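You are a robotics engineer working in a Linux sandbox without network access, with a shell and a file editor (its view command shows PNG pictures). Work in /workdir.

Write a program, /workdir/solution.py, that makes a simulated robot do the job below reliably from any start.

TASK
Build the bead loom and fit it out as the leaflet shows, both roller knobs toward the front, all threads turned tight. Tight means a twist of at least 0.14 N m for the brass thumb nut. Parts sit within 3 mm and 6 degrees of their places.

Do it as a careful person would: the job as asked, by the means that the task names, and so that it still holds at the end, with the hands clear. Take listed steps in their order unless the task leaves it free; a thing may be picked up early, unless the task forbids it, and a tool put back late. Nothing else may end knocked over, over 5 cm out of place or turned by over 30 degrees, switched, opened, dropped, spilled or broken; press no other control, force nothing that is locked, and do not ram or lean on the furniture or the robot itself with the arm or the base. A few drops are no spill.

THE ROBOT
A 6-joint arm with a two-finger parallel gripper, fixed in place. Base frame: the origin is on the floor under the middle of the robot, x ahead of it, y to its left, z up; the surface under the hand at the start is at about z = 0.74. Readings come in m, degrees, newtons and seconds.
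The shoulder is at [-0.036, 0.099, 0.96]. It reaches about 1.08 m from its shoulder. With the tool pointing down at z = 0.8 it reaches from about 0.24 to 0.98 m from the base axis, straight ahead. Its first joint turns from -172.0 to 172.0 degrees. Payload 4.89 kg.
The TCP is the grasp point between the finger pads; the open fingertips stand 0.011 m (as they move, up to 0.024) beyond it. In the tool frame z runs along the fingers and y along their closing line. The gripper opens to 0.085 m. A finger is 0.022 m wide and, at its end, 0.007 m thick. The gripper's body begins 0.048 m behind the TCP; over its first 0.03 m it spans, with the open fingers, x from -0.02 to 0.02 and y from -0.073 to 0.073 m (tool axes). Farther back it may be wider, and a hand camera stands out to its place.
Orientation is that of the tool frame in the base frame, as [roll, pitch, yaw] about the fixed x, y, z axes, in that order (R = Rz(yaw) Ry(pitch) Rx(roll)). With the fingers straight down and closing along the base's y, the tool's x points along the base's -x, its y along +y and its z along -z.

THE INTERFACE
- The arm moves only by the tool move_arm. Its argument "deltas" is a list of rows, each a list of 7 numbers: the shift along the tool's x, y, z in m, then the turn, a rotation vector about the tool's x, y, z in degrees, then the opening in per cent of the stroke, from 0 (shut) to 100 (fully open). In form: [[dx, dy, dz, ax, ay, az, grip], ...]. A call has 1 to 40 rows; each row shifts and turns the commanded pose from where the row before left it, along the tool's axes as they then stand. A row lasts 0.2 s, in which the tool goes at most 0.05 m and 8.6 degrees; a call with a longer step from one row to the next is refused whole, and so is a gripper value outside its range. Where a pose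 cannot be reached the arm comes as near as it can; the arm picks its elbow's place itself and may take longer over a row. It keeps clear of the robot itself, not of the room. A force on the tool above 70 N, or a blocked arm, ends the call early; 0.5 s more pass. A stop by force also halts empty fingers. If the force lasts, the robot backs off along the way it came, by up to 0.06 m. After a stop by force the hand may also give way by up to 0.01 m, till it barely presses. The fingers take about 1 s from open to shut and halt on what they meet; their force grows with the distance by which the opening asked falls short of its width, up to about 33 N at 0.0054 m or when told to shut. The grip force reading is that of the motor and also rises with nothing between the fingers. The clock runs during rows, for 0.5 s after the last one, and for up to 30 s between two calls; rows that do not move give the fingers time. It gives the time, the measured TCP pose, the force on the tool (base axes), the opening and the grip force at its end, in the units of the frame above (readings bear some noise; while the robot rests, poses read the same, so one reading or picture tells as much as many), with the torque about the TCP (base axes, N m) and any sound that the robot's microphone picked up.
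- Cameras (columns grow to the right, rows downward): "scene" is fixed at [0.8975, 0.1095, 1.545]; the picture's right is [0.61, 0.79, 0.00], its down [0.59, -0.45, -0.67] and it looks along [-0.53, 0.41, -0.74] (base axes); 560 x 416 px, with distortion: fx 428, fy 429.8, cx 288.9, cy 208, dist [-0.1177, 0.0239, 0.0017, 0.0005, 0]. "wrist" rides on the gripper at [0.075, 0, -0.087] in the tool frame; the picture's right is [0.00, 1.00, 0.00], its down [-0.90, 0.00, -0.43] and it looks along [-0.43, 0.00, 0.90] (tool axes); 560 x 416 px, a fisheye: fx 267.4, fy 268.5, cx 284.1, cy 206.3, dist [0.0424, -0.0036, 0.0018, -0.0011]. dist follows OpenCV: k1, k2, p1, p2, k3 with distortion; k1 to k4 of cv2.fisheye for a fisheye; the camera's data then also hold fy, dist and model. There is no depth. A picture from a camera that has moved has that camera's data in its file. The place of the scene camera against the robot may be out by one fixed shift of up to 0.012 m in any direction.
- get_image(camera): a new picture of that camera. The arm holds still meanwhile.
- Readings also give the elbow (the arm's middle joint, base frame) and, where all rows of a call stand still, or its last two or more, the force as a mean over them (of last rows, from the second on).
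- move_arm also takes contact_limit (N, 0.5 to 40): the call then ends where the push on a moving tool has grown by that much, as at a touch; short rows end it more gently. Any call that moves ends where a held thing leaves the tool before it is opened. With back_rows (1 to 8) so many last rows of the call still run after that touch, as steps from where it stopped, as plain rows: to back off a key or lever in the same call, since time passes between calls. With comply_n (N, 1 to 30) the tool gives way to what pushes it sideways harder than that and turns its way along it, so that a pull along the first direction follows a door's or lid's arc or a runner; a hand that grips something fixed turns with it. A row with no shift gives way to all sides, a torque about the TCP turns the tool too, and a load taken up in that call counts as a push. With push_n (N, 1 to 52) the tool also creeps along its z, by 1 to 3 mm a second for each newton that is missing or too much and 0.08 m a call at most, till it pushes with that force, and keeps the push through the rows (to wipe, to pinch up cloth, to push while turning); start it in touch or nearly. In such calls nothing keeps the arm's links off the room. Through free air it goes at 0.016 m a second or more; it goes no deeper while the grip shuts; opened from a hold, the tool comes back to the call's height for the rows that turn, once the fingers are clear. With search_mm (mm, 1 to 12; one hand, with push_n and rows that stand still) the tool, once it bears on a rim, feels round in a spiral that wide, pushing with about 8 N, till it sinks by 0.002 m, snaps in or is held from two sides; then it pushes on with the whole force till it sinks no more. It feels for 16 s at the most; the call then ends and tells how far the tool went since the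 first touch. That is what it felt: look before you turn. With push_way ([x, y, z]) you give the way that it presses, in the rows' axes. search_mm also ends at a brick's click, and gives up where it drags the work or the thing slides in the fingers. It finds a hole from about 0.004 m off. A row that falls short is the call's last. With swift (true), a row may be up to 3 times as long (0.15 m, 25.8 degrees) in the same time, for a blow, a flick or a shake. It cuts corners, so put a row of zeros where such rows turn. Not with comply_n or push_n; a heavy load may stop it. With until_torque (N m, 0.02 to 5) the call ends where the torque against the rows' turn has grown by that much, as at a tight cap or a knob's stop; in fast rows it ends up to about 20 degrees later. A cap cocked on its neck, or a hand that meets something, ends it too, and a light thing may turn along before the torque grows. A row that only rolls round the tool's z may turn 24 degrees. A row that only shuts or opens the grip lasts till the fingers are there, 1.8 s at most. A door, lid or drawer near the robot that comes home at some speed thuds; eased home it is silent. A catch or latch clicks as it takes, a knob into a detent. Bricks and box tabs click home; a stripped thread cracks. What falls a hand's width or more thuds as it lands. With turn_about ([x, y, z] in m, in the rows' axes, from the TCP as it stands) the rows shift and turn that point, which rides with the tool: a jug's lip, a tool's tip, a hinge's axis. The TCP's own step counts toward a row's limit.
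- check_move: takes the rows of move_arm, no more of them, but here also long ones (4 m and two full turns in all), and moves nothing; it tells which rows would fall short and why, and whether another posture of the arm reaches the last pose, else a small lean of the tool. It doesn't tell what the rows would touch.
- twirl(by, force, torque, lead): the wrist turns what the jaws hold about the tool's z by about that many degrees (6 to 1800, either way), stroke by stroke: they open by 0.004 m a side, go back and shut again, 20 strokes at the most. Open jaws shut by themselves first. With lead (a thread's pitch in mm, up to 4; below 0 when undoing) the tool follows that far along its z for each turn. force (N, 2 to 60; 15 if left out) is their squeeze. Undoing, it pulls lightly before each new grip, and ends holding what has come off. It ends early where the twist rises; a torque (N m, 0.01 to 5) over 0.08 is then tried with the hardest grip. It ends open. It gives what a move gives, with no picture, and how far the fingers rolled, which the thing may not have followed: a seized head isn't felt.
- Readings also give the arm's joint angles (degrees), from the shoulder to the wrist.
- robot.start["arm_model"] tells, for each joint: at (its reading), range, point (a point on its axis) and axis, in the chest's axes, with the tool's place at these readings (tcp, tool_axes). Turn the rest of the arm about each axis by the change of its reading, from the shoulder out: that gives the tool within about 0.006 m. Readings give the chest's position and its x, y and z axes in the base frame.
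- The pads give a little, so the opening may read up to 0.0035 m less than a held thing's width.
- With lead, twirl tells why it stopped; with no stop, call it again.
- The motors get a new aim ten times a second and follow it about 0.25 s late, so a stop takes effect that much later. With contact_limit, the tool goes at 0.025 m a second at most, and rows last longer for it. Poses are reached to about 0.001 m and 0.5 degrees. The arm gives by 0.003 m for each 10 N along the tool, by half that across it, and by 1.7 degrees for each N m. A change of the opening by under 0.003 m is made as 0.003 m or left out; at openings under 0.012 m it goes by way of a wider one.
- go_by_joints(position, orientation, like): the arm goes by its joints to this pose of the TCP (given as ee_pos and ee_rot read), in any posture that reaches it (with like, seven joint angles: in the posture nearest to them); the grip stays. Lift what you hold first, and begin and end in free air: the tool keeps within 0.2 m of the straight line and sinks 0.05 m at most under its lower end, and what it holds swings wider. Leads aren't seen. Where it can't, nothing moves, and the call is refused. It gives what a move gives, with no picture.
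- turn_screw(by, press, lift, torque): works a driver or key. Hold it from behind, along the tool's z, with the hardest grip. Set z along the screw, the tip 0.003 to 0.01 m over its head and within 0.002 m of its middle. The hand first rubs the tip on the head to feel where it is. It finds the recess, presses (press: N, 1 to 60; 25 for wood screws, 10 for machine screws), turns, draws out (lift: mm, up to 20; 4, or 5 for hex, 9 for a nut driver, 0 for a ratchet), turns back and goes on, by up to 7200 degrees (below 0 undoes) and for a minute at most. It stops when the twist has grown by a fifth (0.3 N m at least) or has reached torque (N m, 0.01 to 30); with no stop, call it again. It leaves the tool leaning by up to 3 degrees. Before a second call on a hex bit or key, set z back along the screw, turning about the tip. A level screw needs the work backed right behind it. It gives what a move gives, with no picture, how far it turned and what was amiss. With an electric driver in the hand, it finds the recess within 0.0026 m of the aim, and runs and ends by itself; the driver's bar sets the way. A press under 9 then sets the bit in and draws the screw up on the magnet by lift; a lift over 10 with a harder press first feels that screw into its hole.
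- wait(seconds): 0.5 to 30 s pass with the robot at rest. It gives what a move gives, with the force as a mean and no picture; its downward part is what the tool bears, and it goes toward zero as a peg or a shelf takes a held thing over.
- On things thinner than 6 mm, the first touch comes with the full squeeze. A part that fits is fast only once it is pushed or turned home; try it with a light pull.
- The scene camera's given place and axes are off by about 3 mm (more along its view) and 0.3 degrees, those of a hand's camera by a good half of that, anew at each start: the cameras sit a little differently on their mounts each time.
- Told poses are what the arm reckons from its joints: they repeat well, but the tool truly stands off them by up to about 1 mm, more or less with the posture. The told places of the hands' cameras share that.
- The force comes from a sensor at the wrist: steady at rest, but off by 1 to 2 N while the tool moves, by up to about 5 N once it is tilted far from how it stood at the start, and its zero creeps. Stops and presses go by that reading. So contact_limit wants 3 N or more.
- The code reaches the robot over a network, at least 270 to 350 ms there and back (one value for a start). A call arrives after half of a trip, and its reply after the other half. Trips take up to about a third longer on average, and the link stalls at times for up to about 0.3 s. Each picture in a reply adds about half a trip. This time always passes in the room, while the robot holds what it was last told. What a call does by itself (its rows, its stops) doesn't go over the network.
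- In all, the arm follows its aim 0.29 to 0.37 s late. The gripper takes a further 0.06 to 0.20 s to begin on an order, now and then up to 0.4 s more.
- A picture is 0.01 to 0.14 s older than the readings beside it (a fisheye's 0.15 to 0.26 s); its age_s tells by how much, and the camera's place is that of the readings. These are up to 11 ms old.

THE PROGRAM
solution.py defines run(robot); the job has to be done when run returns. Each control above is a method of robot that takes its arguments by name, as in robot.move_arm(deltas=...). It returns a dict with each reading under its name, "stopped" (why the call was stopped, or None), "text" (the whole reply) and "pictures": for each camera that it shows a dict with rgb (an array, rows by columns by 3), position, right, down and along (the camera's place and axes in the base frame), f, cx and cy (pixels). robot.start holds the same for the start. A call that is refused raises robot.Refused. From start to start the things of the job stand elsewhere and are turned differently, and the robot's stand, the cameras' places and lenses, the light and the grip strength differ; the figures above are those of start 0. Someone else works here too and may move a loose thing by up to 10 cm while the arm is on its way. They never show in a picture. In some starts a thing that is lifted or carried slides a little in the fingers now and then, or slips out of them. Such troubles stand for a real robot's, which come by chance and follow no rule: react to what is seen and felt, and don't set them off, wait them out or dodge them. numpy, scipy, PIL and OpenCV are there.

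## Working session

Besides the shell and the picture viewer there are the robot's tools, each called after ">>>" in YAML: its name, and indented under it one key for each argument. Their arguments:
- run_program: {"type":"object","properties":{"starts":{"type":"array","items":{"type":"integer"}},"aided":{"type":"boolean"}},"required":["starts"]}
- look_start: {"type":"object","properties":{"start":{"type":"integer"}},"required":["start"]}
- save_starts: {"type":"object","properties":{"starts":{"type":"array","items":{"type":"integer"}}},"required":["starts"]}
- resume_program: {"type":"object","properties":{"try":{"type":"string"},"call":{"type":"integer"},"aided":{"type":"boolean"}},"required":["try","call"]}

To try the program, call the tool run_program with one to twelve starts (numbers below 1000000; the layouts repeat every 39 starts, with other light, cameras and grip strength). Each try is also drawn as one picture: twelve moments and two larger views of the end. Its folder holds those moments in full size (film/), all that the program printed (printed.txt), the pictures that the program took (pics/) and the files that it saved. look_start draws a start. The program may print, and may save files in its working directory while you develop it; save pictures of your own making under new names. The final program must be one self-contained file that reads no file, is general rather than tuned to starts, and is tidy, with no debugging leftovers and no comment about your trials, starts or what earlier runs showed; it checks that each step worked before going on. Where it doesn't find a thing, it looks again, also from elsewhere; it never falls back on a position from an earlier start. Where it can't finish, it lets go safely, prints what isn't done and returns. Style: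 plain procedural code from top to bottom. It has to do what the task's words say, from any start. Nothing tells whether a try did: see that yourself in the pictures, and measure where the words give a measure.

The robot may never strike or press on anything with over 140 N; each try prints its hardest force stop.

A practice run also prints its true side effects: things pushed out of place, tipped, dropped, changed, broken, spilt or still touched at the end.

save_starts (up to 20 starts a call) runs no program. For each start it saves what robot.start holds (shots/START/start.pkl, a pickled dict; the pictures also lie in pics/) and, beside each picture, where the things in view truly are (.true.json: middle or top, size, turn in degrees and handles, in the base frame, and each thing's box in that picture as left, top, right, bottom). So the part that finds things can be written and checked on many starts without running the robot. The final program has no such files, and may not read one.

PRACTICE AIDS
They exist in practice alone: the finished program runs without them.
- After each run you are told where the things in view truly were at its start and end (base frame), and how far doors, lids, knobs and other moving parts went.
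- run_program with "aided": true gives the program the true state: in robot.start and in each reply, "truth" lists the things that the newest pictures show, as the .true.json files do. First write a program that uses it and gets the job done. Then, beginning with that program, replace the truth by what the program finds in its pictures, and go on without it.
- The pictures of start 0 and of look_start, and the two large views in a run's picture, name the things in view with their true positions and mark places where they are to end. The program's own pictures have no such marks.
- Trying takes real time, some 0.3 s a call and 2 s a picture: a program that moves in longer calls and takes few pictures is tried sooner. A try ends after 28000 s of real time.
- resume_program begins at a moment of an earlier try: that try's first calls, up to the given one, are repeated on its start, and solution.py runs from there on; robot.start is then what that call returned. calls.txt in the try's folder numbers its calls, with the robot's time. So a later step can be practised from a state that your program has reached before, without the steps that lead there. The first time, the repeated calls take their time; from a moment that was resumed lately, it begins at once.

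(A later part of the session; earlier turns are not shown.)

```bash
cd /workdir; ls; cat mk.sh; wc -l src/*; free -m; ps aux --sort=-rss | head -8
```

```text
__pycache__
base.py
dev.py
e1.py
e2.py
e3.py
e4.py
ed.py
fit0.pkl
geo_meas.py
meas.py
mk.sh
mon.txt
o1.txt
o2.txt
pics
runs
sheet.py
shots
solution.py
src
start0
t1.py
t10.py
t11.py
t12.py
t13.py
t14.py
t15.py
t16.py
t17.py
t18.py
t19.py
t2.py
t3.py
t4.py
t5.py
t6.py
t7.py
t8.py
t9.py
texcal.pkl
tr.py
u.py
v
#!/bin/bash
# ./mk.sh [run call]
cd /workdir; for f in $(cat src/ORDER) devlog; do cat src/$f.py; done > solution.py; [ -n "$2" ] && echo "RESUME = ('$1', $2)" >> solution.py; python3 -m py_compile solution.py
    1 src/ORDER
  461 src/cam.py
   61 src/devlog.py
  234 src/geo.py
  150 src/grip.py
  285 src/job.py
   66 src/kin.py
   74 src/kit.py
  161 src/look.py
  172 src/mot.py
   45 src/mot0.py
   66 src/plan.py
  111 src/track.py
 1887 total
               total        used        free      shared  buff/cache   available
Mem:            3984         328        3661          13         216        3656
Swap:              0           0           0
USER       PID %CPU %MEM    VSZ   RSS TTY      STAT START   TIME COMMAND
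root         1  0.2  0.3  65272 13204 ?        S<Ll Dec27   1:27 /process_api --firecracker-init --addr 0.0.0.0:2024 --max-ws-buffer-size 32768 --block-local-connections --log-vsock-port 5002 --control-vsock-port 5001 --listen-vsock-port 2024 --tcp-readiness-only --auth-required
agent      444  0.0  0.1   5980  4992 ?        Ss   Dec27   0:00 bash /dev/fd/3
agent     5110  0.0  0.1   7112  4240 ?        R    09:19   0:00 ps aux --sort=-rss
agent     5102  0.0  0.0   5980  3232 ?        S    09:19   0:00 bash /dev/fd/3
agent     5111  0.0  0.0   7696  3172 ?        S    09:19   0:00 head -8
agent     5103  0.0  0.0   5720  2872 ?        S    09:19   0:00 bash /dev/fd/3
```

```bash
cd /workdir; cat src/geo.py src/kit.py
```

```text
import itertools

import cv2
import numpy as np
from scipy.spatial import cKDTree
from scipy.spatial.distance import cdist
from scipy.spatial.transform import Rotation

MM = 0.001
X, Y, Z = np.eye(3)


class Record:
    """A bag of named values."""

    def __init__(self, **values):
        vars(self).update(values)


class Setback(Exception):
    """A step did not work out; the text says why."""


# ---------------------------------------------------------------- poses (4 x 4 matrices)

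def unit(v):
    v = np.asarray(v, float)
    return v / (np.linalg.norm(v, axis=-1, keepdims=True) + 1e-12)


def pose(place=(0, 0, 0), axes=np.eye(3)):
    T = np.eye(4)
    T[:3, :3], T[:3, 3] = axes, place
    return T


def shift(x=0.0, y=0.0, z=0.0):
    return pose((x, y, z))


def raised(T, height):
    return shift(z=height) @ T


def turn(axis, degrees):
    return pose(axes=Rotation.from_rotvec(unit(axis) * np.radians(degrees)).as_matrix())


def inverse(T):
    return pose(-T[:3, :3].T @ T[:3, 3], T[:3, :3].T)


def carry(T, points):
    return points @ T[:3, :3].T + T[:3, 3]


def nudged(T, step):
    """T shifted by step[:3] and turned about its own origin by step[3:], in outer axes."""
    return pose(T[:3, 3] + step[:3], Rotation.from_rotvec(step[3:]).as_matrix() @ T[:3, :3])


def difference(A, B):
    """The step with which nudged() takes A to B."""
    return np.r_[B[:3, 3] - A[:3, 3], Rotation.from_matrix(B[:3, :3] @ A[:3, :3].T).as_rotvec()]


def distance(A, B):
    return np.linalg.norm(A[:3, 3] - B[:3, 3])


def angle(a, b):
    return np.degrees(np.arccos(np.clip(unit(a) @ unit(b), -1, 1)))


def swing(a, b):
    """The shortest turn that takes direction a to direction b."""
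    axis = np.cross(a, b)
    return turn(axis if np.linalg.norm(axis) > 1e-9 else np.cross(a, [0.6, 0.5, 0.6]), angle(a, b))


def bearing(v):
    return np.degrees(np.arctan2(v[1], v[0]))


# ---------------------------------------------------------------- solid models

def block(colour, size, at=(0, 0, 0)):
    return Record(round=False, colour=colour, half=np.array(size) * MM / 2, at=np.array(at) * MM)


def drum(colour, width, length, at=(0, 0, 0)):
    return Record(round=True, colour=colour, half=np.array([width, width, length]) * MM / 2,
                  at=np.array(at) * MM)


def depth_outside(piece, points):
    """Signed distance of points from a block or drum."""
    d = points - piece.at
    if piece.round:
        q = np.stack([np.hypot(d[..., 0], d[..., 1]), np.abs(d[..., 2])], -1) - piece.half[1:]
    else:
        q = np.abs(d) - piece.half
    return np.linalg.norm(np.maximum(q, 0), axis=-1) + np.minimum(q.max(-1), 0)


def clearance(shape, points):
    """Signed distance of points, given in the shape's axes, from its material."""
    d = np.min([depth_outside(p, points) for p in shape.solids], 0)
    for cut in shape.cuts:
        d = np.maximum(d, -depth_outside(cut, points))
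    return d


def spread(half, spacing):
    n = max(1, round(2 * half / spacing))
    return (np.arange(n) + 0.5) * 2 / n - 1


def circle(radius, spacing):
    a = np.pi * spread(max(np.pi * radius, 6 * spacing), spacing)
    return np.stack([np.cos(a), np.sin(a), 0 * a], -1)


def piece_edges(piece, spacing):
    """Rows of (point in units of the half sizes, one face's normal, the other's)."""
    if piece.round:
        return [(r + s * Z, r, s * Z) for s in (-1, 1) for r in circle(piece.half[0], spacing)]
    rows = []
    for k, s, t in itertools.product(range(3), (-1, 1), (-1, 1)):
        along, a, b = np.roll(np.eye(3), -k, 0)
        rows += [(u * along + s * a + t * b, s * a, t * b) for u in spread(piece.half[k], spacing)]
    return rows


def piece_faces(piece, spacing):
    """Rows of (point in units of the half sizes, normal)."""
    rows = []
    for k, s in itertools.product((2,) if piece.round else range(3), (-1, 1)):
        normal, a, b = np.roll(np.eye(3), -k, 0)
        rows += [(s * normal + u * a + v * b, s * normal)
                 for u in spread(piece.half @ a, spacing) for v in spread(piece.half @ b, spacing)
                 if not piece.round or np.hypot(u, v) < 0.9]
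    if piece.round:
        rows += [(r + u * Z, r) for u in spread(piece.half[2], spacing)
                 for r in circle(piece.half[0], spacing)]
    return rows


def model(solids, cuts=(), spacing=2.5, rests=((Z, 0),), twins=(), shaded=-999):
    """A shape of solids less cuts, with sample points on its edges and faces.

    rests: each way it may lie, as (its axis that points up, the turn after which it looks alike).
    twins: the axes about which half a turn changes only details of its look.
    shaded: the height below which its edges are lost in its shadow.
    """
    shape = Record(solids=solids, cuts=list(cuts), spacing=spacing * MM, rests=rests, templates={},
                   twins=[np.eye(4)] + [turn(axis, 180) for axis in twins])
    edges, faces, colours = [], [], []
    for piece in shape.solids + shape.cuts:
        at, a, b = np.array(piece_edges(piece, shape.spacing)).transpose(1, 0, 2)
        points = piece.at + piece.half * at
        filled = sum(clearance(shape, points + 0.1 * MM * (s * a + t * b)) < 0
                     for s in (-1, 1) for t in (-1, 1))
        keep = (filled == 1) | (filled == 2) & (piece.half[2] < 0.1 * MM)
        edges.append(np.hstack([points, np.cross(a, b)])[keep & (points[:, 2] > shaded * MM)])
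    for piece in solids:
        at, normals = np.array(piece_faces(piece, 1.6 * shape.spacing)).transpose(1, 0, 2)
        points = piece.at + piece.half * at
        keep = (clearance(shape, points + 0.03 * MM * normals) > 0) \
            & (clearance(shape, points - 0.03 * MM * normals) < 0)
        faces.append(np.hstack([points, normals])[keep])
        colours += [piece.colour] * keep.sum()
    shape.edges, shape.tangents = np.hsplit(np.vstack(edges), 2)
    shape.faces, shape.normals = np.hsplit(np.vstack(faces), 2)
    shape.colours = np.array(colours)
    shape.points = np.vstack([shape.edges, shape.faces])
    shape.core = shape.faces - 2.5 * MM * shape.normals
    shape.core = shape.core[clearance(shape, shape.core) < -2 * MM]
    shape.radius = np.linalg.norm(shape.points, axis=1).max()
    return shape


def passage(piece, starts, ways):
    """Where rays enter and leave a block or drum, as lengths along them."""
    d = starts - piece.at
    ways = np.where(np.abs(ways) < 1e-9, 1e-9, ways)
    a, b = (-piece.half - d) / ways, (piece.half - d) / ways
    enter, leave = np.minimum(a, b).max(-1), np.maximum(a, b).min(-1)
    if piece.round:
        flat = ways[:, 0] ** 2 + ways[:, 1] ** 2
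        middle = -(d[:, 0] * ways[:, 0] + d[:, 1] * ways[:, 1]) / flat
        room = middle ** 2 - (d[:, 0] ** 2 + d[:, 1] ** 2 - piece.half[0] ** 2) / flat
        half = np.sqrt(np.maximum(room, 0))
        enter, leave = np.maximum(enter, middle - half), np.minimum(leave, middle + half)
    return np.maximum(enter, 0), leave


def screened(shape, points, eye):
    """Which points the shape hides from the eye (all in the shape's axes)."""
    ways = unit(eye - points)
    hollows = [passage(cut, points, ways) for cut in shape.cuts]
    hidden = np.zeros(len(points), bool)
    for piece in shape.solids:
        enter, leave = passage(piece, points, ways)
        length = leave - enter
        for a, b in hollows:
            length = length - np.maximum(np.minimum(leave, b) - np.maximum(enter, a), 0)
        hidden |= length > 0.15 * MM
    return hidden


def outline(shape, eye):
    """Points and directions of the edges and round flanks that the eye sees."""
    points, tangents = [shape.edges], [shape.tangents]
    for piece in shape.solids:
        way = (eye - piece.at) * [1, 1, 0]
        if not piece.round or piece.half[2] < MM or np.linalg.norm(way) < 1.5 * piece.half[0]:
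            continue
        c = piece.half[0] / np.linalg.norm(way)
        along = spread(piece.half[2], shape.spacing)[:, None] * Z
        for side in (-1, 1):
            out = c * unit(way) + side * np.sqrt(1 - c * c) * unit([-way[1], way[0], 0])
            points.append(piece.at + piece.half * (along + out))
            tangents.append(0 * along + Z)
    points, tangents = np.vstack(points), np.vstack(tangents)
    seen = ~screened(shape, points, eye)
    return points[seen], tangents[seen]


def facing(shape, eye):
    """Points and colours of the faces that the eye sees."""
    seen = (np.sum(unit(eye - shape.faces) * shape.normals, 1) > 0.3) & (shape.colours != ANY)
    seen[seen] = ~screened(shape, shape.faces[seen], eye)
    return shape.faces[seen], shape.colours[seen]


# ---------------------------------------------------------------- the kit (models in mm)

TABLE = 0.74
PINE, WALNUT, FELT, BRASS, RED, BLUE, TEAL, PINK, PLAIN, TOOTHED, BLACK, ANY = range(12)
# Per colour: hue and its spread (degrees), least and greatest saturation (log-RGB), greatest brightness.
PALETTE = np.array([[-55, 10, 0.2, 0.58, 999], [-32, 11, 0.12, 0.6, 999], [113, 35, 0.04, 0.18, 999],
                    [-76, 10, 0.48, 4, 999], [-2, 12, 0.55, 4, 999], [120, 15, 0.3, 4, 999],
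                    [180, 20, 0.3, 4, 999], [25, 13, 0.28, 4, 999], [0, 1e4, -1, 0.1, 999],
                    [0, 1e4, -1, 0.2, 999], [0, 1e4, -1, 0.2, 80]], np.float32)
TOOTH_PITCH = 0.00286
BOARDS = ("bed", "tray", "comb block")
PARTS = {"roller": 2, "bridge": 2, "cheek": 4, "tin": 1, "red spool": 1, "blue spool": 1,
         "needle case": 1, "nut": 4, "comb": 2}
TWO_ENDED = ("red spool", "blue spool", "nut")
HOLDERS = {"roller": "chocks", "needle case": "ring"}
STROKE = 0.085
CORNERS = list(itertools.product((-1, 1), (1, -1)))
HALF_UP = unit([1, 0, 1])

SHAPES = {
    "bed": model([block(PINE, (291.5, 135.5, 19.5), (0, 0, -10.25))]
                 + [drum(ANY, 5.4, 87, (92 * x, 42 * y, 38)) for x, y in CORNERS]
                 + [drum(PINE, 5.6, 24, (x, 44, 11.5)) for x in (-46, 0)],
                 [block(ANY, (59, 20.5, 5.5), (108 * x, 42 * y, -3.25)) for x, y in CORNERS]
                 + [drum(ANY, 46.9, 5.5, (0, -25, -3.25)), drum(ANY, 15.6, 12.5, (46, 44, -6.75))],
                 4, [(Z, 180)], [Z], -19),
    "tray": model([block(PINE, (220, 260, 8)), block(FELT, (212, 252, 0.1), (0, 0, 4.05))],
                  [], 7, [(Z, 180)], [], -3.9),
    "comb block": model([block(PINE, (80, 70, 8))],
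                        [block(ANY, (7.5, 50, 6), (22.5 * x, 0, 1)) for x in (-1, 1)], 3, [(Z, 180)]),
    "ring": model([drum(PINE, 24.5, 14, (0, 0, -23))], [drum(ANY, 16.5, 14, (0, 0, -23))]),
    "chocks": model([block(PINE, (12, 4.5, 6), (-6, 14.5 * y, 29 * z)) for y, z in CORNERS]),
    "cheek": model([block(PINE, (56.7, 17.7, 62.8))],
                   [drum(ANY, 6.7, 62.8, (-16, 0, 0)), block(ANY, (8.7, 17.7, 15.6), (13, 0, 23.6))],
                   2.5, [(Z, 180), (Y, 180), (X, 180), (unit([0, 5, 2]), 360)], [X, Y, Z]),
    "bridge": model([block(WALNUT, (52.7, 101.7, 11.6))],
                    [block(ANY, (33, 67.3, 11.6), (9.85, 0, 0)), block(ANY, (6.8, 49.4, 9), (-16.5, 0, 1.3))]
                    + [drum(ANY, 6.8, 11.6, (-16.5, 42 * y, 0)) for y in (-1, 1)], 2.5, [(Z, 360)], [X]),
    "roller": model([drum(WALNUT, 24, 64), drum(ANY, 6.6, 103.6, (0, 0, -0.2)), drum(TEAL, 22.7, 14, (0, 0, -59))],
                    [], 2.5, [(X, 360)]),
    "comb": model([block(ANY, (5.9, 48, 18.5), (0, 0, -1.75)), block(TOOTHED, (5.9, 48, 3.5), (0, 0, 9.25))],
                  [], 2, [(Z, 180), (X, 360)]),
    "tin": model([drum(PINK, 43.6, 17.9, (0, 0, -4.05)), drum(PLAIN, 45.3, 7.8, (0, 0, 8.8)),
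                  drum(ANY, 35.5, 0.1, (0, 0, 12.75))], [], 2.5, [(Z, 0), (unit([1, 0, 3]), 360)]),
    "needle case": model([drum(BRASS, 13.8, 44.2, (0, 0, -7.9)), drum(BLACK, 14.1, 15, (0, 0, 21.7))],
                         [], 2, [(Z, 0), (X, 360)]),
    "nut": model([drum(BRASS, 21.2, 13)], [drum(ANY, 5.8, 13)], 2, [(Z, 0), (X, 180)]),
}
for spool, thread in (("red spool", RED), ("blue spool", BLUE)):
    SHAPES[spool] = model([drum(thread, 24.7, 31)] + [drum(PINE, 26, 2.2, (0, 0, z)) for z in (-16.6, 16.6)],
                          [drum(ANY, 6.8, 35.4)], 2, [(Z, 0), (X, 180), (HALF_UP, 360)])


def fingertip(gap):
    """How far the fingertips stand beyond the TCP at this opening."""
    return np.sqrt(0.0575 ** 2 - (gap / 2 - 0.0055) ** 2) - 0.0339


def hand_blocks(gap):
    """The fingers, their links and the palm in tool axes, as (low corner, high corner)."""
    y, z = gap / 2 / MM, fingertip(gap) / MM
    wide = max(y + 32, 64)
    side = [((-11, y, z - 38), (11, y + 7.5, z)),
            ((-8, y + 7, z - 38), (8, y + 13, z - 9)),
            ((-14, y + 1, z - 58), (14, y + 17, z - 37)),
            ((-14, y + 17, z - 58), (14, y + 32, z - 44)),
            ((-20, min(y, 14), -90), (20, wide, z - 56))]
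    other = [((a[0], -b[1], a[2]), (b[0], -a[1], b[2])) for a, b in side]
    return np.array(side + other + [((-32, -38, -90), (32, 38, -64))]) * MM


WRIST_BLOCKS = np.array([((-44, -44, -230), (44, 44, -90)), ((30, -30, -140), (104, 30, -70))]) * MM
```

```bash
cd /workdir; cat src/cam.py
```

```text
# ---------------------------------------------------------------- pictures

MOUNT = pose((0.075, 0, -0.088), Rotation.from_euler("xyz", (-25.5, 0, 90), degrees=True).as_matrix())
CANVAS, CANVAS_FOCUS = 640, 250
SURE = 0.3
WIDE, NARROW = (11, 9, 8, 7, 6, 5, 4, 3, 2, 2, 1.5), (4, 3, 3, 2, 2, 1.5)
LOOSE = np.array([0.02, 0.02, 0.01, 0.3, 0.3, 0.5])
LEVEL = np.array([0.02, 0.02, 0.0005, 0.002, 0.002, 0.5])

world = Record(things=[], views=[], mount_error=np.eye(4), tall=np.zeros((0, 3)))


def project(view, points):
    """Pixel places, in the fisheye picture, of points given in the base frame."""
    q = (points - view.pose[:3, 3]) @ view.pose[:3, :3]
    r = np.hypot(q[..., 0], q[..., 1]) + 1e-12
    t = np.arctan2(r, q[..., 2])
    s, k = np.minimum(t * t, 3), view.dist
    scale = t * (1 + s * (k[0] + s * (k[1] + s * (k[2] + s * k[3])))) / r
    return q[..., :2] * scale[..., None] * view.focus + view.centre


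def sample(image, pixels):
    """Bilinear values of an image at an array of pixel places; zero outside it."""
    count = pixels.size // 2
    grid = np.zeros((count // 256 + 1, 256, 2), np.float32)
    grid.reshape(-1, 2)[:count] = pixels.reshape(-1, 2)
    values = cv2.remap(image, grid, None, cv2.INTER_LINEAR).reshape(-1, *image.shape[2:])
    return values[:count].reshape(pixels.shape[:-1] + image.shape[2:])


def in_sight(view, points):
    return sample(view.free, project(view, points)) > 254


def as_view(picture, gap):
    """A white-balanced picture with its camera, and a mask of what the hand leaves free."""
    axes = np.transpose([picture["right"], picture["down"], picture["along"]])
    told = pose(picture["position"], Rotation.from_matrix(axes).as_matrix())
    view = Record(told=told, pose=told @ world.mount_error, tool=told @ inverse(MOUNT), maps=None,
                  dist=picture["dist"], focus=np.array([picture["f"], picture["fy"]]),
                  centre=np.array([picture["cx"], picture["cy"]]))
    image = cv2.GaussianBlur(picture["rgb"].astype(np.float32), (0, 0), 0.7) + 4
    view.grey = np.log(picture["rgb"].mean(2).astype(np.float32) + 10)
    view.free = np.zeros(image.shape[:2], np.uint8)
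    cv2.circle(view.free, view.centre.astype(int), int(1.08 * view.focus[0]), 255, -1)
    view.free[:3] = view.free[-3:] = view.free[:, :3] = view.free[:, -3:] = 0
    grid = np.array(list(itertools.product((0, 0.5, 1), repeat=3)))
    for low, high in hand_blocks(gap):
        hull = cv2.convexHull(project(view, carry(view.tool, low + grid * (high - low))).astype(np.int32))
        cv2.fillConvexPoly(view.free, hull, 0)
    view.free = cv2.erode(view.free, np.ones((7, 7)))
    some = np.log(image[::4, ::4][view.free[::4, ::4] > 0])
    grey = some[np.ptp(some, axis=1) <= max(0.2, np.percentile(np.ptp(some, axis=1), 15))]
    white = np.median(grey[grey[:, 1] >= np.median(grey[:, 1])], 0)
    view.image = image * np.exp(np.log(180) - white).astype(np.float32)
    return view


def likeness(rgb, colour):
    """How well pixels match a colour of the palette (or one colour each), from 0 to 1."""
    logs = np.log(rgb + 1e-3)
    a, b = logs[..., 0] - logs[..., 1], logs[..., 2] - logs[..., 1]
    hue, width, low, high, bright = PALETTE[colour].T
    off = (np.degrees(np.arctan2(b, a)) - hue + 180) % 360 - 180
    level = np.hypot(a, b)
    inside = np.minimum((level - low) / (0.5 * np.abs(low)), (high - level) / (0.4 * high))
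    inside = np.minimum(inside, (bright - rgb[..., 1]) / 40)
    return np.exp(-0.5 * (off / width) ** 2) * np.clip(inside + 0.5, 0, 1)


# ---------------------------------------------------------------- fitting a model to pictures

def unscreened(view, points, T, others):
    """Which points, of a thing at pose T, neither the hand nor the other things hide."""
    seen, eye = in_sight(view, points), view.pose[:3, 3]
    way, size = unit(eye - T[:3, 3]), np.linalg.norm(points - T[:3, 3], axis=1).max(initial=0)
    for other in others:
        shape, d = SHAPES[other.name], other.pose[:3, 3] - T[:3, 3]
        if other.name != "tray" and np.linalg.norm(d - max(d @ way, 0) * way) < size + shape.radius:
            back = inverse(other.pose)
            seen[seen] = ~screened(shape, carry(back, points[seen] + MM * way), carry(back, eye))
    return seen


def visible_edges(name, T, view, others):
    """The visible edge points and directions of a thing, in its own axes."""
    points, tangents = outline(SHAPES[name], carry(inverse(T), view.pose[:3, 3]))
    seen = unscreened(view, carry(T, points), T, others)
    return points[seen], tangents[seen]


def edge_offsets(view, points, tangents, reach):
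    """Seek the picture's edges across the model's: offsets (px), contrasts, and px per metre."""
    pixels = project(view, points[:, None] + 1e-5 * np.vstack([0 * X, X, Y, Z]))
    slopes = (pixels[:, 1:] - pixels[:, :1]) / 1e-5
    along = np.einsum("nk,nkj->nj", tangents, slopes)
    long_enough = np.linalg.norm(along, axis=1) > 0.3 * np.linalg.norm(slopes, axis=2).max(1)
    along = unit(along)
    across = along[:, ::-1] * [-1, 1]
    steps = np.arange(-reach - 1.5, reach + 1.6, 0.5)
    line = pixels[:, :1] + steps[:, None] * across[:, None]
    profile = sum(sample(view.image, line + k * along[:, None]) for k in (-1.5, 0, 1.5)) / 3
    change = profile[:, 4:] - profile[:, :-4]
    tint = change - change.mean(-1, keepdims=True)
    contrast = np.sqrt(np.mean(change ** 2 + 4 * tint ** 2, -1)) / (profile.mean((1, 2))[:, None] + 15)
    before, here, after, steps = contrast[:, :-2], contrast[:, 1:-1], contrast[:, 2:], steps[3:-3]
    merit = ((here >= before) & (here > after)) * np.minimum(here, 0.3) * np.exp(-1.4 * (steps / reach) ** 2)
    best = np.arange(len(points)), merit.argmax(1)
    bend = np.minimum(before[best] - 2 * here[best] + after[best], -1e-6)
    offsets = steps[best[1]] + np.clip(0.25 * (before[best] - after[best]) / bend, -0.25, 0.25)
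    return offsets, here[best] * (merit[best] > 0) * long_enough, np.einsum("nkj,nj->nk", slopes, across)


def firmness(name, contrast):
    """How surely a contrast marks an edge of this thing; bare metal stands out little."""
    faint = 0.02 if name == "comb" else 0.035
    return np.clip(contrast / faint - 1, 0, 2) / 2


def edge_equations(name, T, view, edges, reach):
    """Weighted linear equations that tie a small move of the thing to the edges seen."""
    points = carry(T, edges[0])
    offsets, contrast, slopes = edge_offsets(view, points, edges[1] @ T[:3, :3].T, reach)
    weights = np.sqrt(firmness(name, contrast) / (1 + (offsets / (0.35 * reach)) ** 2))
    return points, slopes * weights[:, None], offsets * weights


def fit(name, guess, views, others=(), give=LOOSE, reaches=WIDE, axes=np.eye(3)):
    """The pose near the guess that suits the pictures; `give` is the guess's doubt along `axes`."""
    frame = np.kron(np.eye(2), axes)
    prior = frame @ np.diag(give ** -2.0) @ frame.T
    T = guess
    for count, reach in enumerate(reaches):
        if count % 3 == 0:
            edges = [visible_edges(name, T, view, others) for view in views]
        H, g = prior.copy(), prior @ difference(T, guess)
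        for view, seen in zip(views, edges):
            if len(seen[0]):
                points, slopes, offsets = edge_equations(name, T, view, seen, reach)
                A = np.hstack([slopes, np.cross(points - T[:3, 3], slopes)])
                H, g = H + A.T @ A, g + A.T @ offsets
        T = nudged(T, np.linalg.solve(H, g))
    return T


def remount(error, views):
    world.mount_error = error
    for view in views:
        view.pose, view.maps = view.told @ error, None


def calibrate(things, views):
    """Fit the camera's place on the hand, together with the poses of level things that the views show."""
    prior = np.r_[[0.003] * 3, [0.004] * 3, np.tile(LEVEL * [1, 1, 0.1, 1, 1, 1], len(things))] ** -2.0
    for reach in (7, 6, 5, 4, 3, 3, 2, 2, 1.5, 1.5):
        H, g = np.diag(prior), np.zeros(len(prior))
        g[:6] = prior[:6] * difference(world.mount_error, np.eye(4))
        for (k, thing), view in itertools.product(enumerate(things, 1), views):
            edges = visible_edges(thing.name, thing.pose, view, ())
            if len(edges[0]):
                points, slopes, offsets = edge_equations(thing.name, thing.pose, view, edges, reach)
                A, eye, axes = np.zeros((len(points), len(prior))), view.pose[:3, 3], view.told[:3, :3]
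                A[:, :6] = -np.hstack([slopes @ axes, np.cross(points - eye, slopes) @ axes])
                A[:, 6 * k:6 * k + 6] = np.hstack([slopes, np.cross(points - thing.pose[:3, 3], slopes)])
                H, g = H + A.T @ A, g + A.T @ offsets
        steps = np.linalg.solve(H, g).reshape(-1, 6)
        remount(nudged(world.mount_error, steps[0]), views)
        for thing, step in zip(things, steps[1:]):
            thing.pose = nudged(thing.pose, step)


def support(name, T, views, others=()):
    """How well edges and colours bear out a thing at this pose, from 0 to 1."""
    edges, colours = [], []
    for view in views:
        points, tangents = visible_edges(name, T, view, others)
        if len(points):
            offsets, contrast, _ = edge_offsets(view, carry(T, points), tangents @ T[:3, :3].T, 2)
            edges += list(firmness(name, contrast) * np.exp(-0.5 * (offsets / 0.8) ** 2))
        points, wanted = facing(SHAPES[name], carry(inverse(T), view.pose[:3, 3]))
        seen = unscreened(view, carry(T, points), T, others)
        colours += list(likeness(sample(view.image, project(view, carry(T, points[seen]))), wanted[seen]))
    return sum(edges) / (len(edges) + 12) * np.sqrt(sum(colours) / (len(colours) + 3))


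def teeth(T, views):
    """How clearly a comb's teeth show along the edge that this pose takes for its top, from 0 to 1."""
    y, best = np.linspace(-0.022, 0.022, 89), 0
    waves = np.exp(2j * np.pi * y / TOOTH_PITCH * np.array([[1], [0.7], [0.8], [1.2]])) * np.hanning(len(y))
    for view in views:
        eye = carry(inverse(T), view.pose[:3, 3])
        for x, z in [(0.003 * np.sign(eye[0]), 0.0097)] + [(0, 0.011)] * int(eye[2] > 0.02):
            line = carry(T, np.c_[0 * y + x, y, 0 * y + z])
            if in_sight(view, line).all():
                grey = sample(view.grey, project(view, line))
                power = np.abs(waves @ (grey - grey.mean()) / len(y)) ** 2
                best = max(best, power[0] / (power[0] + 4 * power[1:].mean() + 0.002 ** 2))
    return best


def best_twin(name, T, views, others=()):
    """Of the poses with the same outline, the one whose details the pictures show."""
    if name == "comb":
        return max((T, T @ turn(Y, 180)), key=lambda P: teeth(P, views) + 0.01 * P[2, 2])
    twins = [T @ twin for twin in SHAPES[name].twins]
    if len(twins) == 1:
        return T
    return max(twins, key=lambda P: support(name, P, views, others) + 0.005 * P[2, 2])


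def best_views(views, place, count):
    """Near views of a place, from as different sides as there are."""
    spots = place + 0.02 * np.array([0 * X, X, -X, Y, -Y])
    left, chosen = [v for v in views if in_sight(v, spots).sum() >= 4], []

    def merit(view):
        way = view.pose[:3, 3] - place
        apart = min([angle(way, v.pose[:3, 3] - place) for v in chosen] + [35])
        return (apart + 5) / (way @ way)

    while left and len(chosen) < count:
        chosen.append(left.pop(int(np.argmax([merit(view) for view in left]))))
    return chosen


# ---------------------------------------------------------------- searching pictures for a model

def stripes(grey, period):
    """How strongly each pixel belongs to stripes of this period, from 0 to 1."""
    y, x = np.mgrid[-12:13, -12:13] / period
    strength = 0
    for a in np.arange(8) * np.pi / 8:
        along, across = x * np.cos(a) + y * np.sin(a), y * np.cos(a) - x * np.sin(a)
        window = np.exp(-0.5 * ((along / 1.5) ** 2 + (across / 0.6) ** 2))
        waves = [window / window.sum() * np.exp(2j * np.pi * rate * along) for rate in (1, 0.65)]
        fine, coarse = (np.hypot(cv2.filter2D(grey, -1, w.real), cv2.filter2D(grey, -1, w.imag)) for w in waves)
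        strength = np.maximum(strength, fine - coarse)
    return strength ** 2 / (strength ** 2 + max(0.005, 6 * np.percentile(strength, 90)) ** 2)


def overhead_pixels(view):
    """For each pixel of a camera in the same place that looks straight down, the view's pixel."""
    u = (np.arange(CANVAS) - CANVAS / 2) / CANVAS_FOCUS
    return project(view, view.pose[:3, 3] + np.stack(np.broadcast_arrays(u, u[:, None], -1), -1))


def overhead_maps(view):
    """The view as seen straight down: a map per colour, then maps of edges in 8 directions."""
    if view.maps is None:
        pixels = overhead_pixels(view)
        image, free = sample(view.image, pixels), sample(view.free, pixels) > 254
        small = cv2.GaussianBlur(view.image, (0, 0), 0.6)
        maps = [sample(likeness(small, colour), pixels) for colour in range(ANY)]
        rim = CANVAS // 5
        grey = cv2.remap(view.grey, pixels[rim:-rim, rim:-rim].astype(np.float32), None, cv2.INTER_CUBIC)
        maps[TOOTHED] *= np.pad(stripes(grey, TOOTH_PITCH * CANVAS_FOCUS / (view.pose[2, 3] - TABLE - 0.02)), rim)
        image = cv2.GaussianBlur(image, (0, 0), 0.8)
        level = cv2.blur(image.mean(2), (7, 7)) + 15
        image = image + 1.2 * (image - image.mean(2, keepdims=True))
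        gx, gy = (cv2.Sobel(image, cv2.CV_32F, k, 1 - k) / 4 for k in (1, 0))
        xx, xy, yy = (cv2.blur((a * b).mean(2), (3, 3)) / level ** 2 for a, b in ((gx, gx), (gx, gy), (gy, gy)))
        for a in np.arange(8) * np.pi / 8:
            across = xx * np.sin(a) ** 2 - xy * np.sin(2 * a) + yy * np.cos(a) ** 2
            edge = np.maximum(across - 3 * (xx + yy - across), 0)
            edge = cv2.dilate(edge / (edge + 0.06 ** 2), np.ones((3, 3)))
            maps.append(cv2.GaussianBlur(edge, (0, 0), 1.2))
        view.maps = np.array([np.where(free, 255 * m, 70).astype(np.uint8) for m in maps])
        view.maps[TOOTHED] *= free
    return view.maps


def template(shape, eye, count):
    """Edge points, their directions, face points and their colours, as seen from a direction."""
    key = tuple(np.round(6 * unit(eye)))
    if key not in shape.templates:
        eye = unit(key) * (0.2 + shape.radius)
        (points, tangents), (faces, colours) = outline(shape, eye), facing(shape, eye)
        if not len(faces):
            faces, colours = shape.faces[:1], shape.colours[:1]
        a, b = (np.linspace(0, len(p) - 1, n).astype(int) for p, n in ((points, count), (faces, count // 2)))
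        shape.templates[key] = points[a], tangents[a], faces[b], colours[b]
    return shape.templates[key]


def stances(name, up, period, levels):
    """Poses over the origin in which a thing rests, with this axis up, on surfaces at these heights."""
    shape, T = SHAPES[name], swing(up, Z)
    foot = carry(T, shape.points)[:, 2].min()
    turns = max(1, round(np.radians(period) * min(shape.radius, 0.1) / 0.008))
    return np.array([shift(z=level - foot) @ turn(Z, period * k / turns) @ T
                     for level in (levels if np.max(up) > 0.99 else levels[:1]) for k in range(turns)])


def rate_stances(name, view, poses, places):
    """Edge and colour marks of each pose shifted to each place, in one view."""
    shape, eye = SHAPES[name], view.pose[:3, 3]
    count = 120 if shape.radius > 0.1 else 48
    rows = [template(shape, carry(inverse(T), eye - [*places.mean(0), 0]), count) for T in poses]
    points, tangents, faces, colours = (np.array(column) for column in zip(*rows))
    turned = poses[:, :3, :3].transpose(0, 2, 1)
    points = np.hstack([points, faces]) @ turned + poses[:, None, :3, 3] - eye
    tangents, middle = tangents @ turned, points[:, :count] + [*places.mean(0), 0]
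    flat = tangents[..., :2] - middle[..., :2] * tangents[..., 2:] / middle[..., 2:]
    ways = np.round(np.arctan2(flat[..., 1], flat[..., 0]) * 8 / np.pi).astype(int) % 8
    scale = (-CANVAS_FOCUS / points[..., 2:]).astype(np.float32)
    index = np.hstack([ANY + ways, colours])[..., None].astype(np.int32)
    for k in (1, 0):
        pixel = (points[..., k, None].astype(np.float32) + places[:, k].astype(np.float32)) * scale
        index = index * CANVAS + np.clip(pixel + (CANVAS / 2 + 0.5), 0, CANVAS - 1).astype(np.int32)
    values = overhead_maps(view).ravel()[index]
    return np.array([values[:, :count].mean(1), values[:, count:].mean(1)]) / 255


def guesses(name, rest, views, places, count, others):
    """The most promising rough poses of a thing resting in one way at these places, no two alike."""
    size, found, kept = SHAPES[name].radius, [], []
    tiles = np.floor(places / max(0.07, size)) @ [1, 1000]
    for tile in np.unique(tiles):
        here = places[tiles == tile]
        middle = np.array([*here.mean(0), TABLE + 0.02])
        chosen = best_views(views, middle, 4)
        if chosen:
            poses = stances(name, *rest, levels_near(name, middle))
            edges, colours = np.mean([rate_stances(name, view, poses, here) for view in chosen], 0)
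            marks = edges * np.sqrt(colours)
            found += [(marks[i, j], shift(*here[j]) @ poses[i])
                      for i in np.argsort(-marks.max(1))[:10] for j in np.argsort(-marks[i])[:6]]
    for _, T in sorted(found, key=lambda f: -f[0])[:60 * count]:
        near = [P for P in kept if distance(P, T) < 0.8 * size]
        if len(kept) < count and len(near) < 3 and not any(alike(name, P, T, 0.3 * size) for P in near):
            kept += [T] if name == "tray" or overlap(name, T, others) < 0.45 else []
    return kept


def alike(name, A, B, tolerance):
    """Whether a thing fills about the same space at two poses."""
    shape = SHAPES[name]
    if distance(A, B) > tolerance + 0.3 * shape.radius:
        return False
    return np.percentile(clearance(shape, carry(inverse(A) @ B, shape.edges[::3])), 90) < 0.4 * tolerance


def levels_near(name, place):
    """Heights of the surfaces near a place that a thing may lie on."""
    levels = [TABLE]
    for thing in world.things:
        shape = SHAPES[thing.name]
        if thing.name in ("tray", "comb block", "bed") and name not in ("tray", "bed"):
            if depth_outside(shape.solids[0], carry(inverse(thing.pose), place)) < 0.06:
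                top = thing.pose[2, 3] + shape.solids[0].at[2] + shape.solids[0].half[2]
                if min(abs(top - level) for level in levels) > 0.003:
                    levels.append(top)
    return levels


def coloured_places(name, views, places):
    """Those of the places that show the thing's main colour."""
    shape = SHAPES[name]
    colour = {"tray": FELT, "comb": TOOTHED}.get(name, shape.solids[0].colour)
    total, count = np.zeros(len(places)), np.zeros(len(places))
    for view in views:
        spots = np.c_[places, np.full(len(places), TABLE + 0.018)]
        way = spots - view.pose[:3, 3]
        pixels = way[:, :2] * -CANVAS_FOCUS / way[:, 2:] + CANVAS / 2
        maps = overhead_maps(view)
        width = int((0.05 if name in ("bridge", "tin") else 0.02) * CANVAS_FOCUS / -way[0, 2])
        patch = cv2.blur(maps[colour], (width, width))
        weight = in_sight(view, spots) * (np.abs(pixels - CANVAS / 2).max(1) < CANVAS / 2 - 20)
        total, count = total + weight * sample(patch, pixels) / 255, count + weight
    least = {PINE: 0.45, FELT: 0.2, TOOTHED: 0.005, PINK: 0.02}.get(colour, 0.1)
    return places[total > least * np.maximum(count, 0.5)]


def overlap(name, T, others):
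    """The share of a thing's core that would lie inside other things or the table."""
    shape = SHAPES[name]
    points = carry(T, shape.core)
    inside = points[:, 2] < TABLE - 0.001
    for other in others:
        if distance(T, other.pose) < shape.radius + SHAPES[other.name].radius:
            inside |= clearance(SHAPES[other.name], carry(inverse(other.pose), points)) < 0
    return inside.mean()


def tidied(name, T):
    """The same look with the thing's z up if it has two like ends, and a round thing's x up."""
    if name in TWO_ENDED and T[2, 2] < 0:
        T = T @ turn(X, 180)
    return T @ turn(Z, bearing(T[2, :2])) if SHAPES[name].solids[0].round else T


def examine(name, guess, views, others, reaches=WIDE):
    """Fit a rough pose freely and as lying level; give the better, as a thing with its score."""
    shape = SHAPES[name]
    views = best_views(views, guess[:3, 3], 5)
    if name in ("bed", "tray"):
        T = fit(name, guess, views, others, LEVEL * [1, 1, 0.2, 0.2, 0.2, 1], reaches)
        T = best_twin(name, T, views, others)
        return Record(name=name, pose=T, score=support(name, T, views, others))
    T = fit(name, guess, views, others, LOOSE, reaches)
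    T = fit(name, best_twin(name, T, views, others), views, others, reaches=(3, 2, 1.5))
    score = support(name, T, views, others)
    k = np.abs(T[2, :3]).argmax()
    up = T[:3, k] * np.sign(T[2, k])
    if shape.solids[0].round and k < 2:
        up = unit(Z - T[2, 2] * T[:3, 2])
    if angle(up, Z) < 12:
        level = pose(T[:3, 3], swing(up, Z)[:3, :3] @ T[:3, :3])
        level = fit(name, level, views, others, LEVEL * [1, 1, 6, 1, 1, 1], (3, 2, 1.5))
        drop = min(carry(level, shape.points)[:, 2].min() - np.array(levels_near(name, T[:3, 3])), key=abs)
        if abs(drop) < 0.0025:
            level = fit(name, raised(level, -drop), views, others, LEVEL * [1, 1, 0.2, 1, 1, 1], (2, 1.5))
        level_score = support(name, level, views, others)
        if level_score > 0.96 * score:
            T, score = level, level_score
    foot = carry(T, shape.points)[:, 2].min()
    afloat = max(0, foot - max(levels_near(name, T[:3, 3])) - 0.004)
    score *= max(0, 1 - 4 * overlap(name, T, others)) * max(0.5, 1 - 20 * afloat)
    score *= teeth(T, views) if name == "comb" else 1
    return Record(name=name, pose=tidied(name, T), score=score, studied=False, doubted=False)


def polish(thing, views, others):
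    """The best fit of a thing when it is begun anew from poses near its own."""
    jitter = np.random.default_rng(0).normal(size=(6, 6)) * [0.0015, 0.0015, 0.002, 0.1, 0.1, 0.05]
    for step, reaches in zip(jitter, [WIDE, NARROW, NARROW] * 2):
        again = examine(thing.name, nudged(thing.pose, step), views, others, reaches)
        thing = again if again.score > thing.score else thing
    return thing


def distinct(things):
    """The things, the surest first, without those that share their space with a surer one."""
    kept = []
    for thing in sorted(things, key=lambda t: -t.score):
        if thing.score > 0.05 and overlap(thing.name, thing.pose, kept) < 0.03:
            kept.append(thing)
    return kept


def search(name, views, places, count, others, effort=1):
    """Up to `count` things of this name at these places, the surest first."""
    places = coloured_places(name, views, places)
    for other in others:
        solid = SHAPES[other.name].solids[0]
        if other.name in ("bed", "comb block") and solid.colour == SHAPES[name].solids[0].colour:
            spots = carry(inverse(other.pose), np.c_[places, np.full(len(places), other.pose[2, 3])])
            places = places[np.any(np.abs(spots[:, :2]) > solid.half[:2] - 0.012, 1)]
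    tried = [examine(name, T, views, others) for rest in SHAPES[name].rests
             for T in guesses(name, rest, views, places, effort * (2 + 3 * count), others)]
    tried = distinct(tried)[:count + 2]
    return distinct([t if name in BOARDS else polish(t, views, others) for t in tried])[:count]


def lattice(middle, radius, step):
    u = np.arange(-radius, radius + step / 2, step)
    places = np.stack(np.meshgrid(u, u), -1).reshape(-1, 2)
    return middle[:2] + places[np.hypot(*places.T) <= radius]
```

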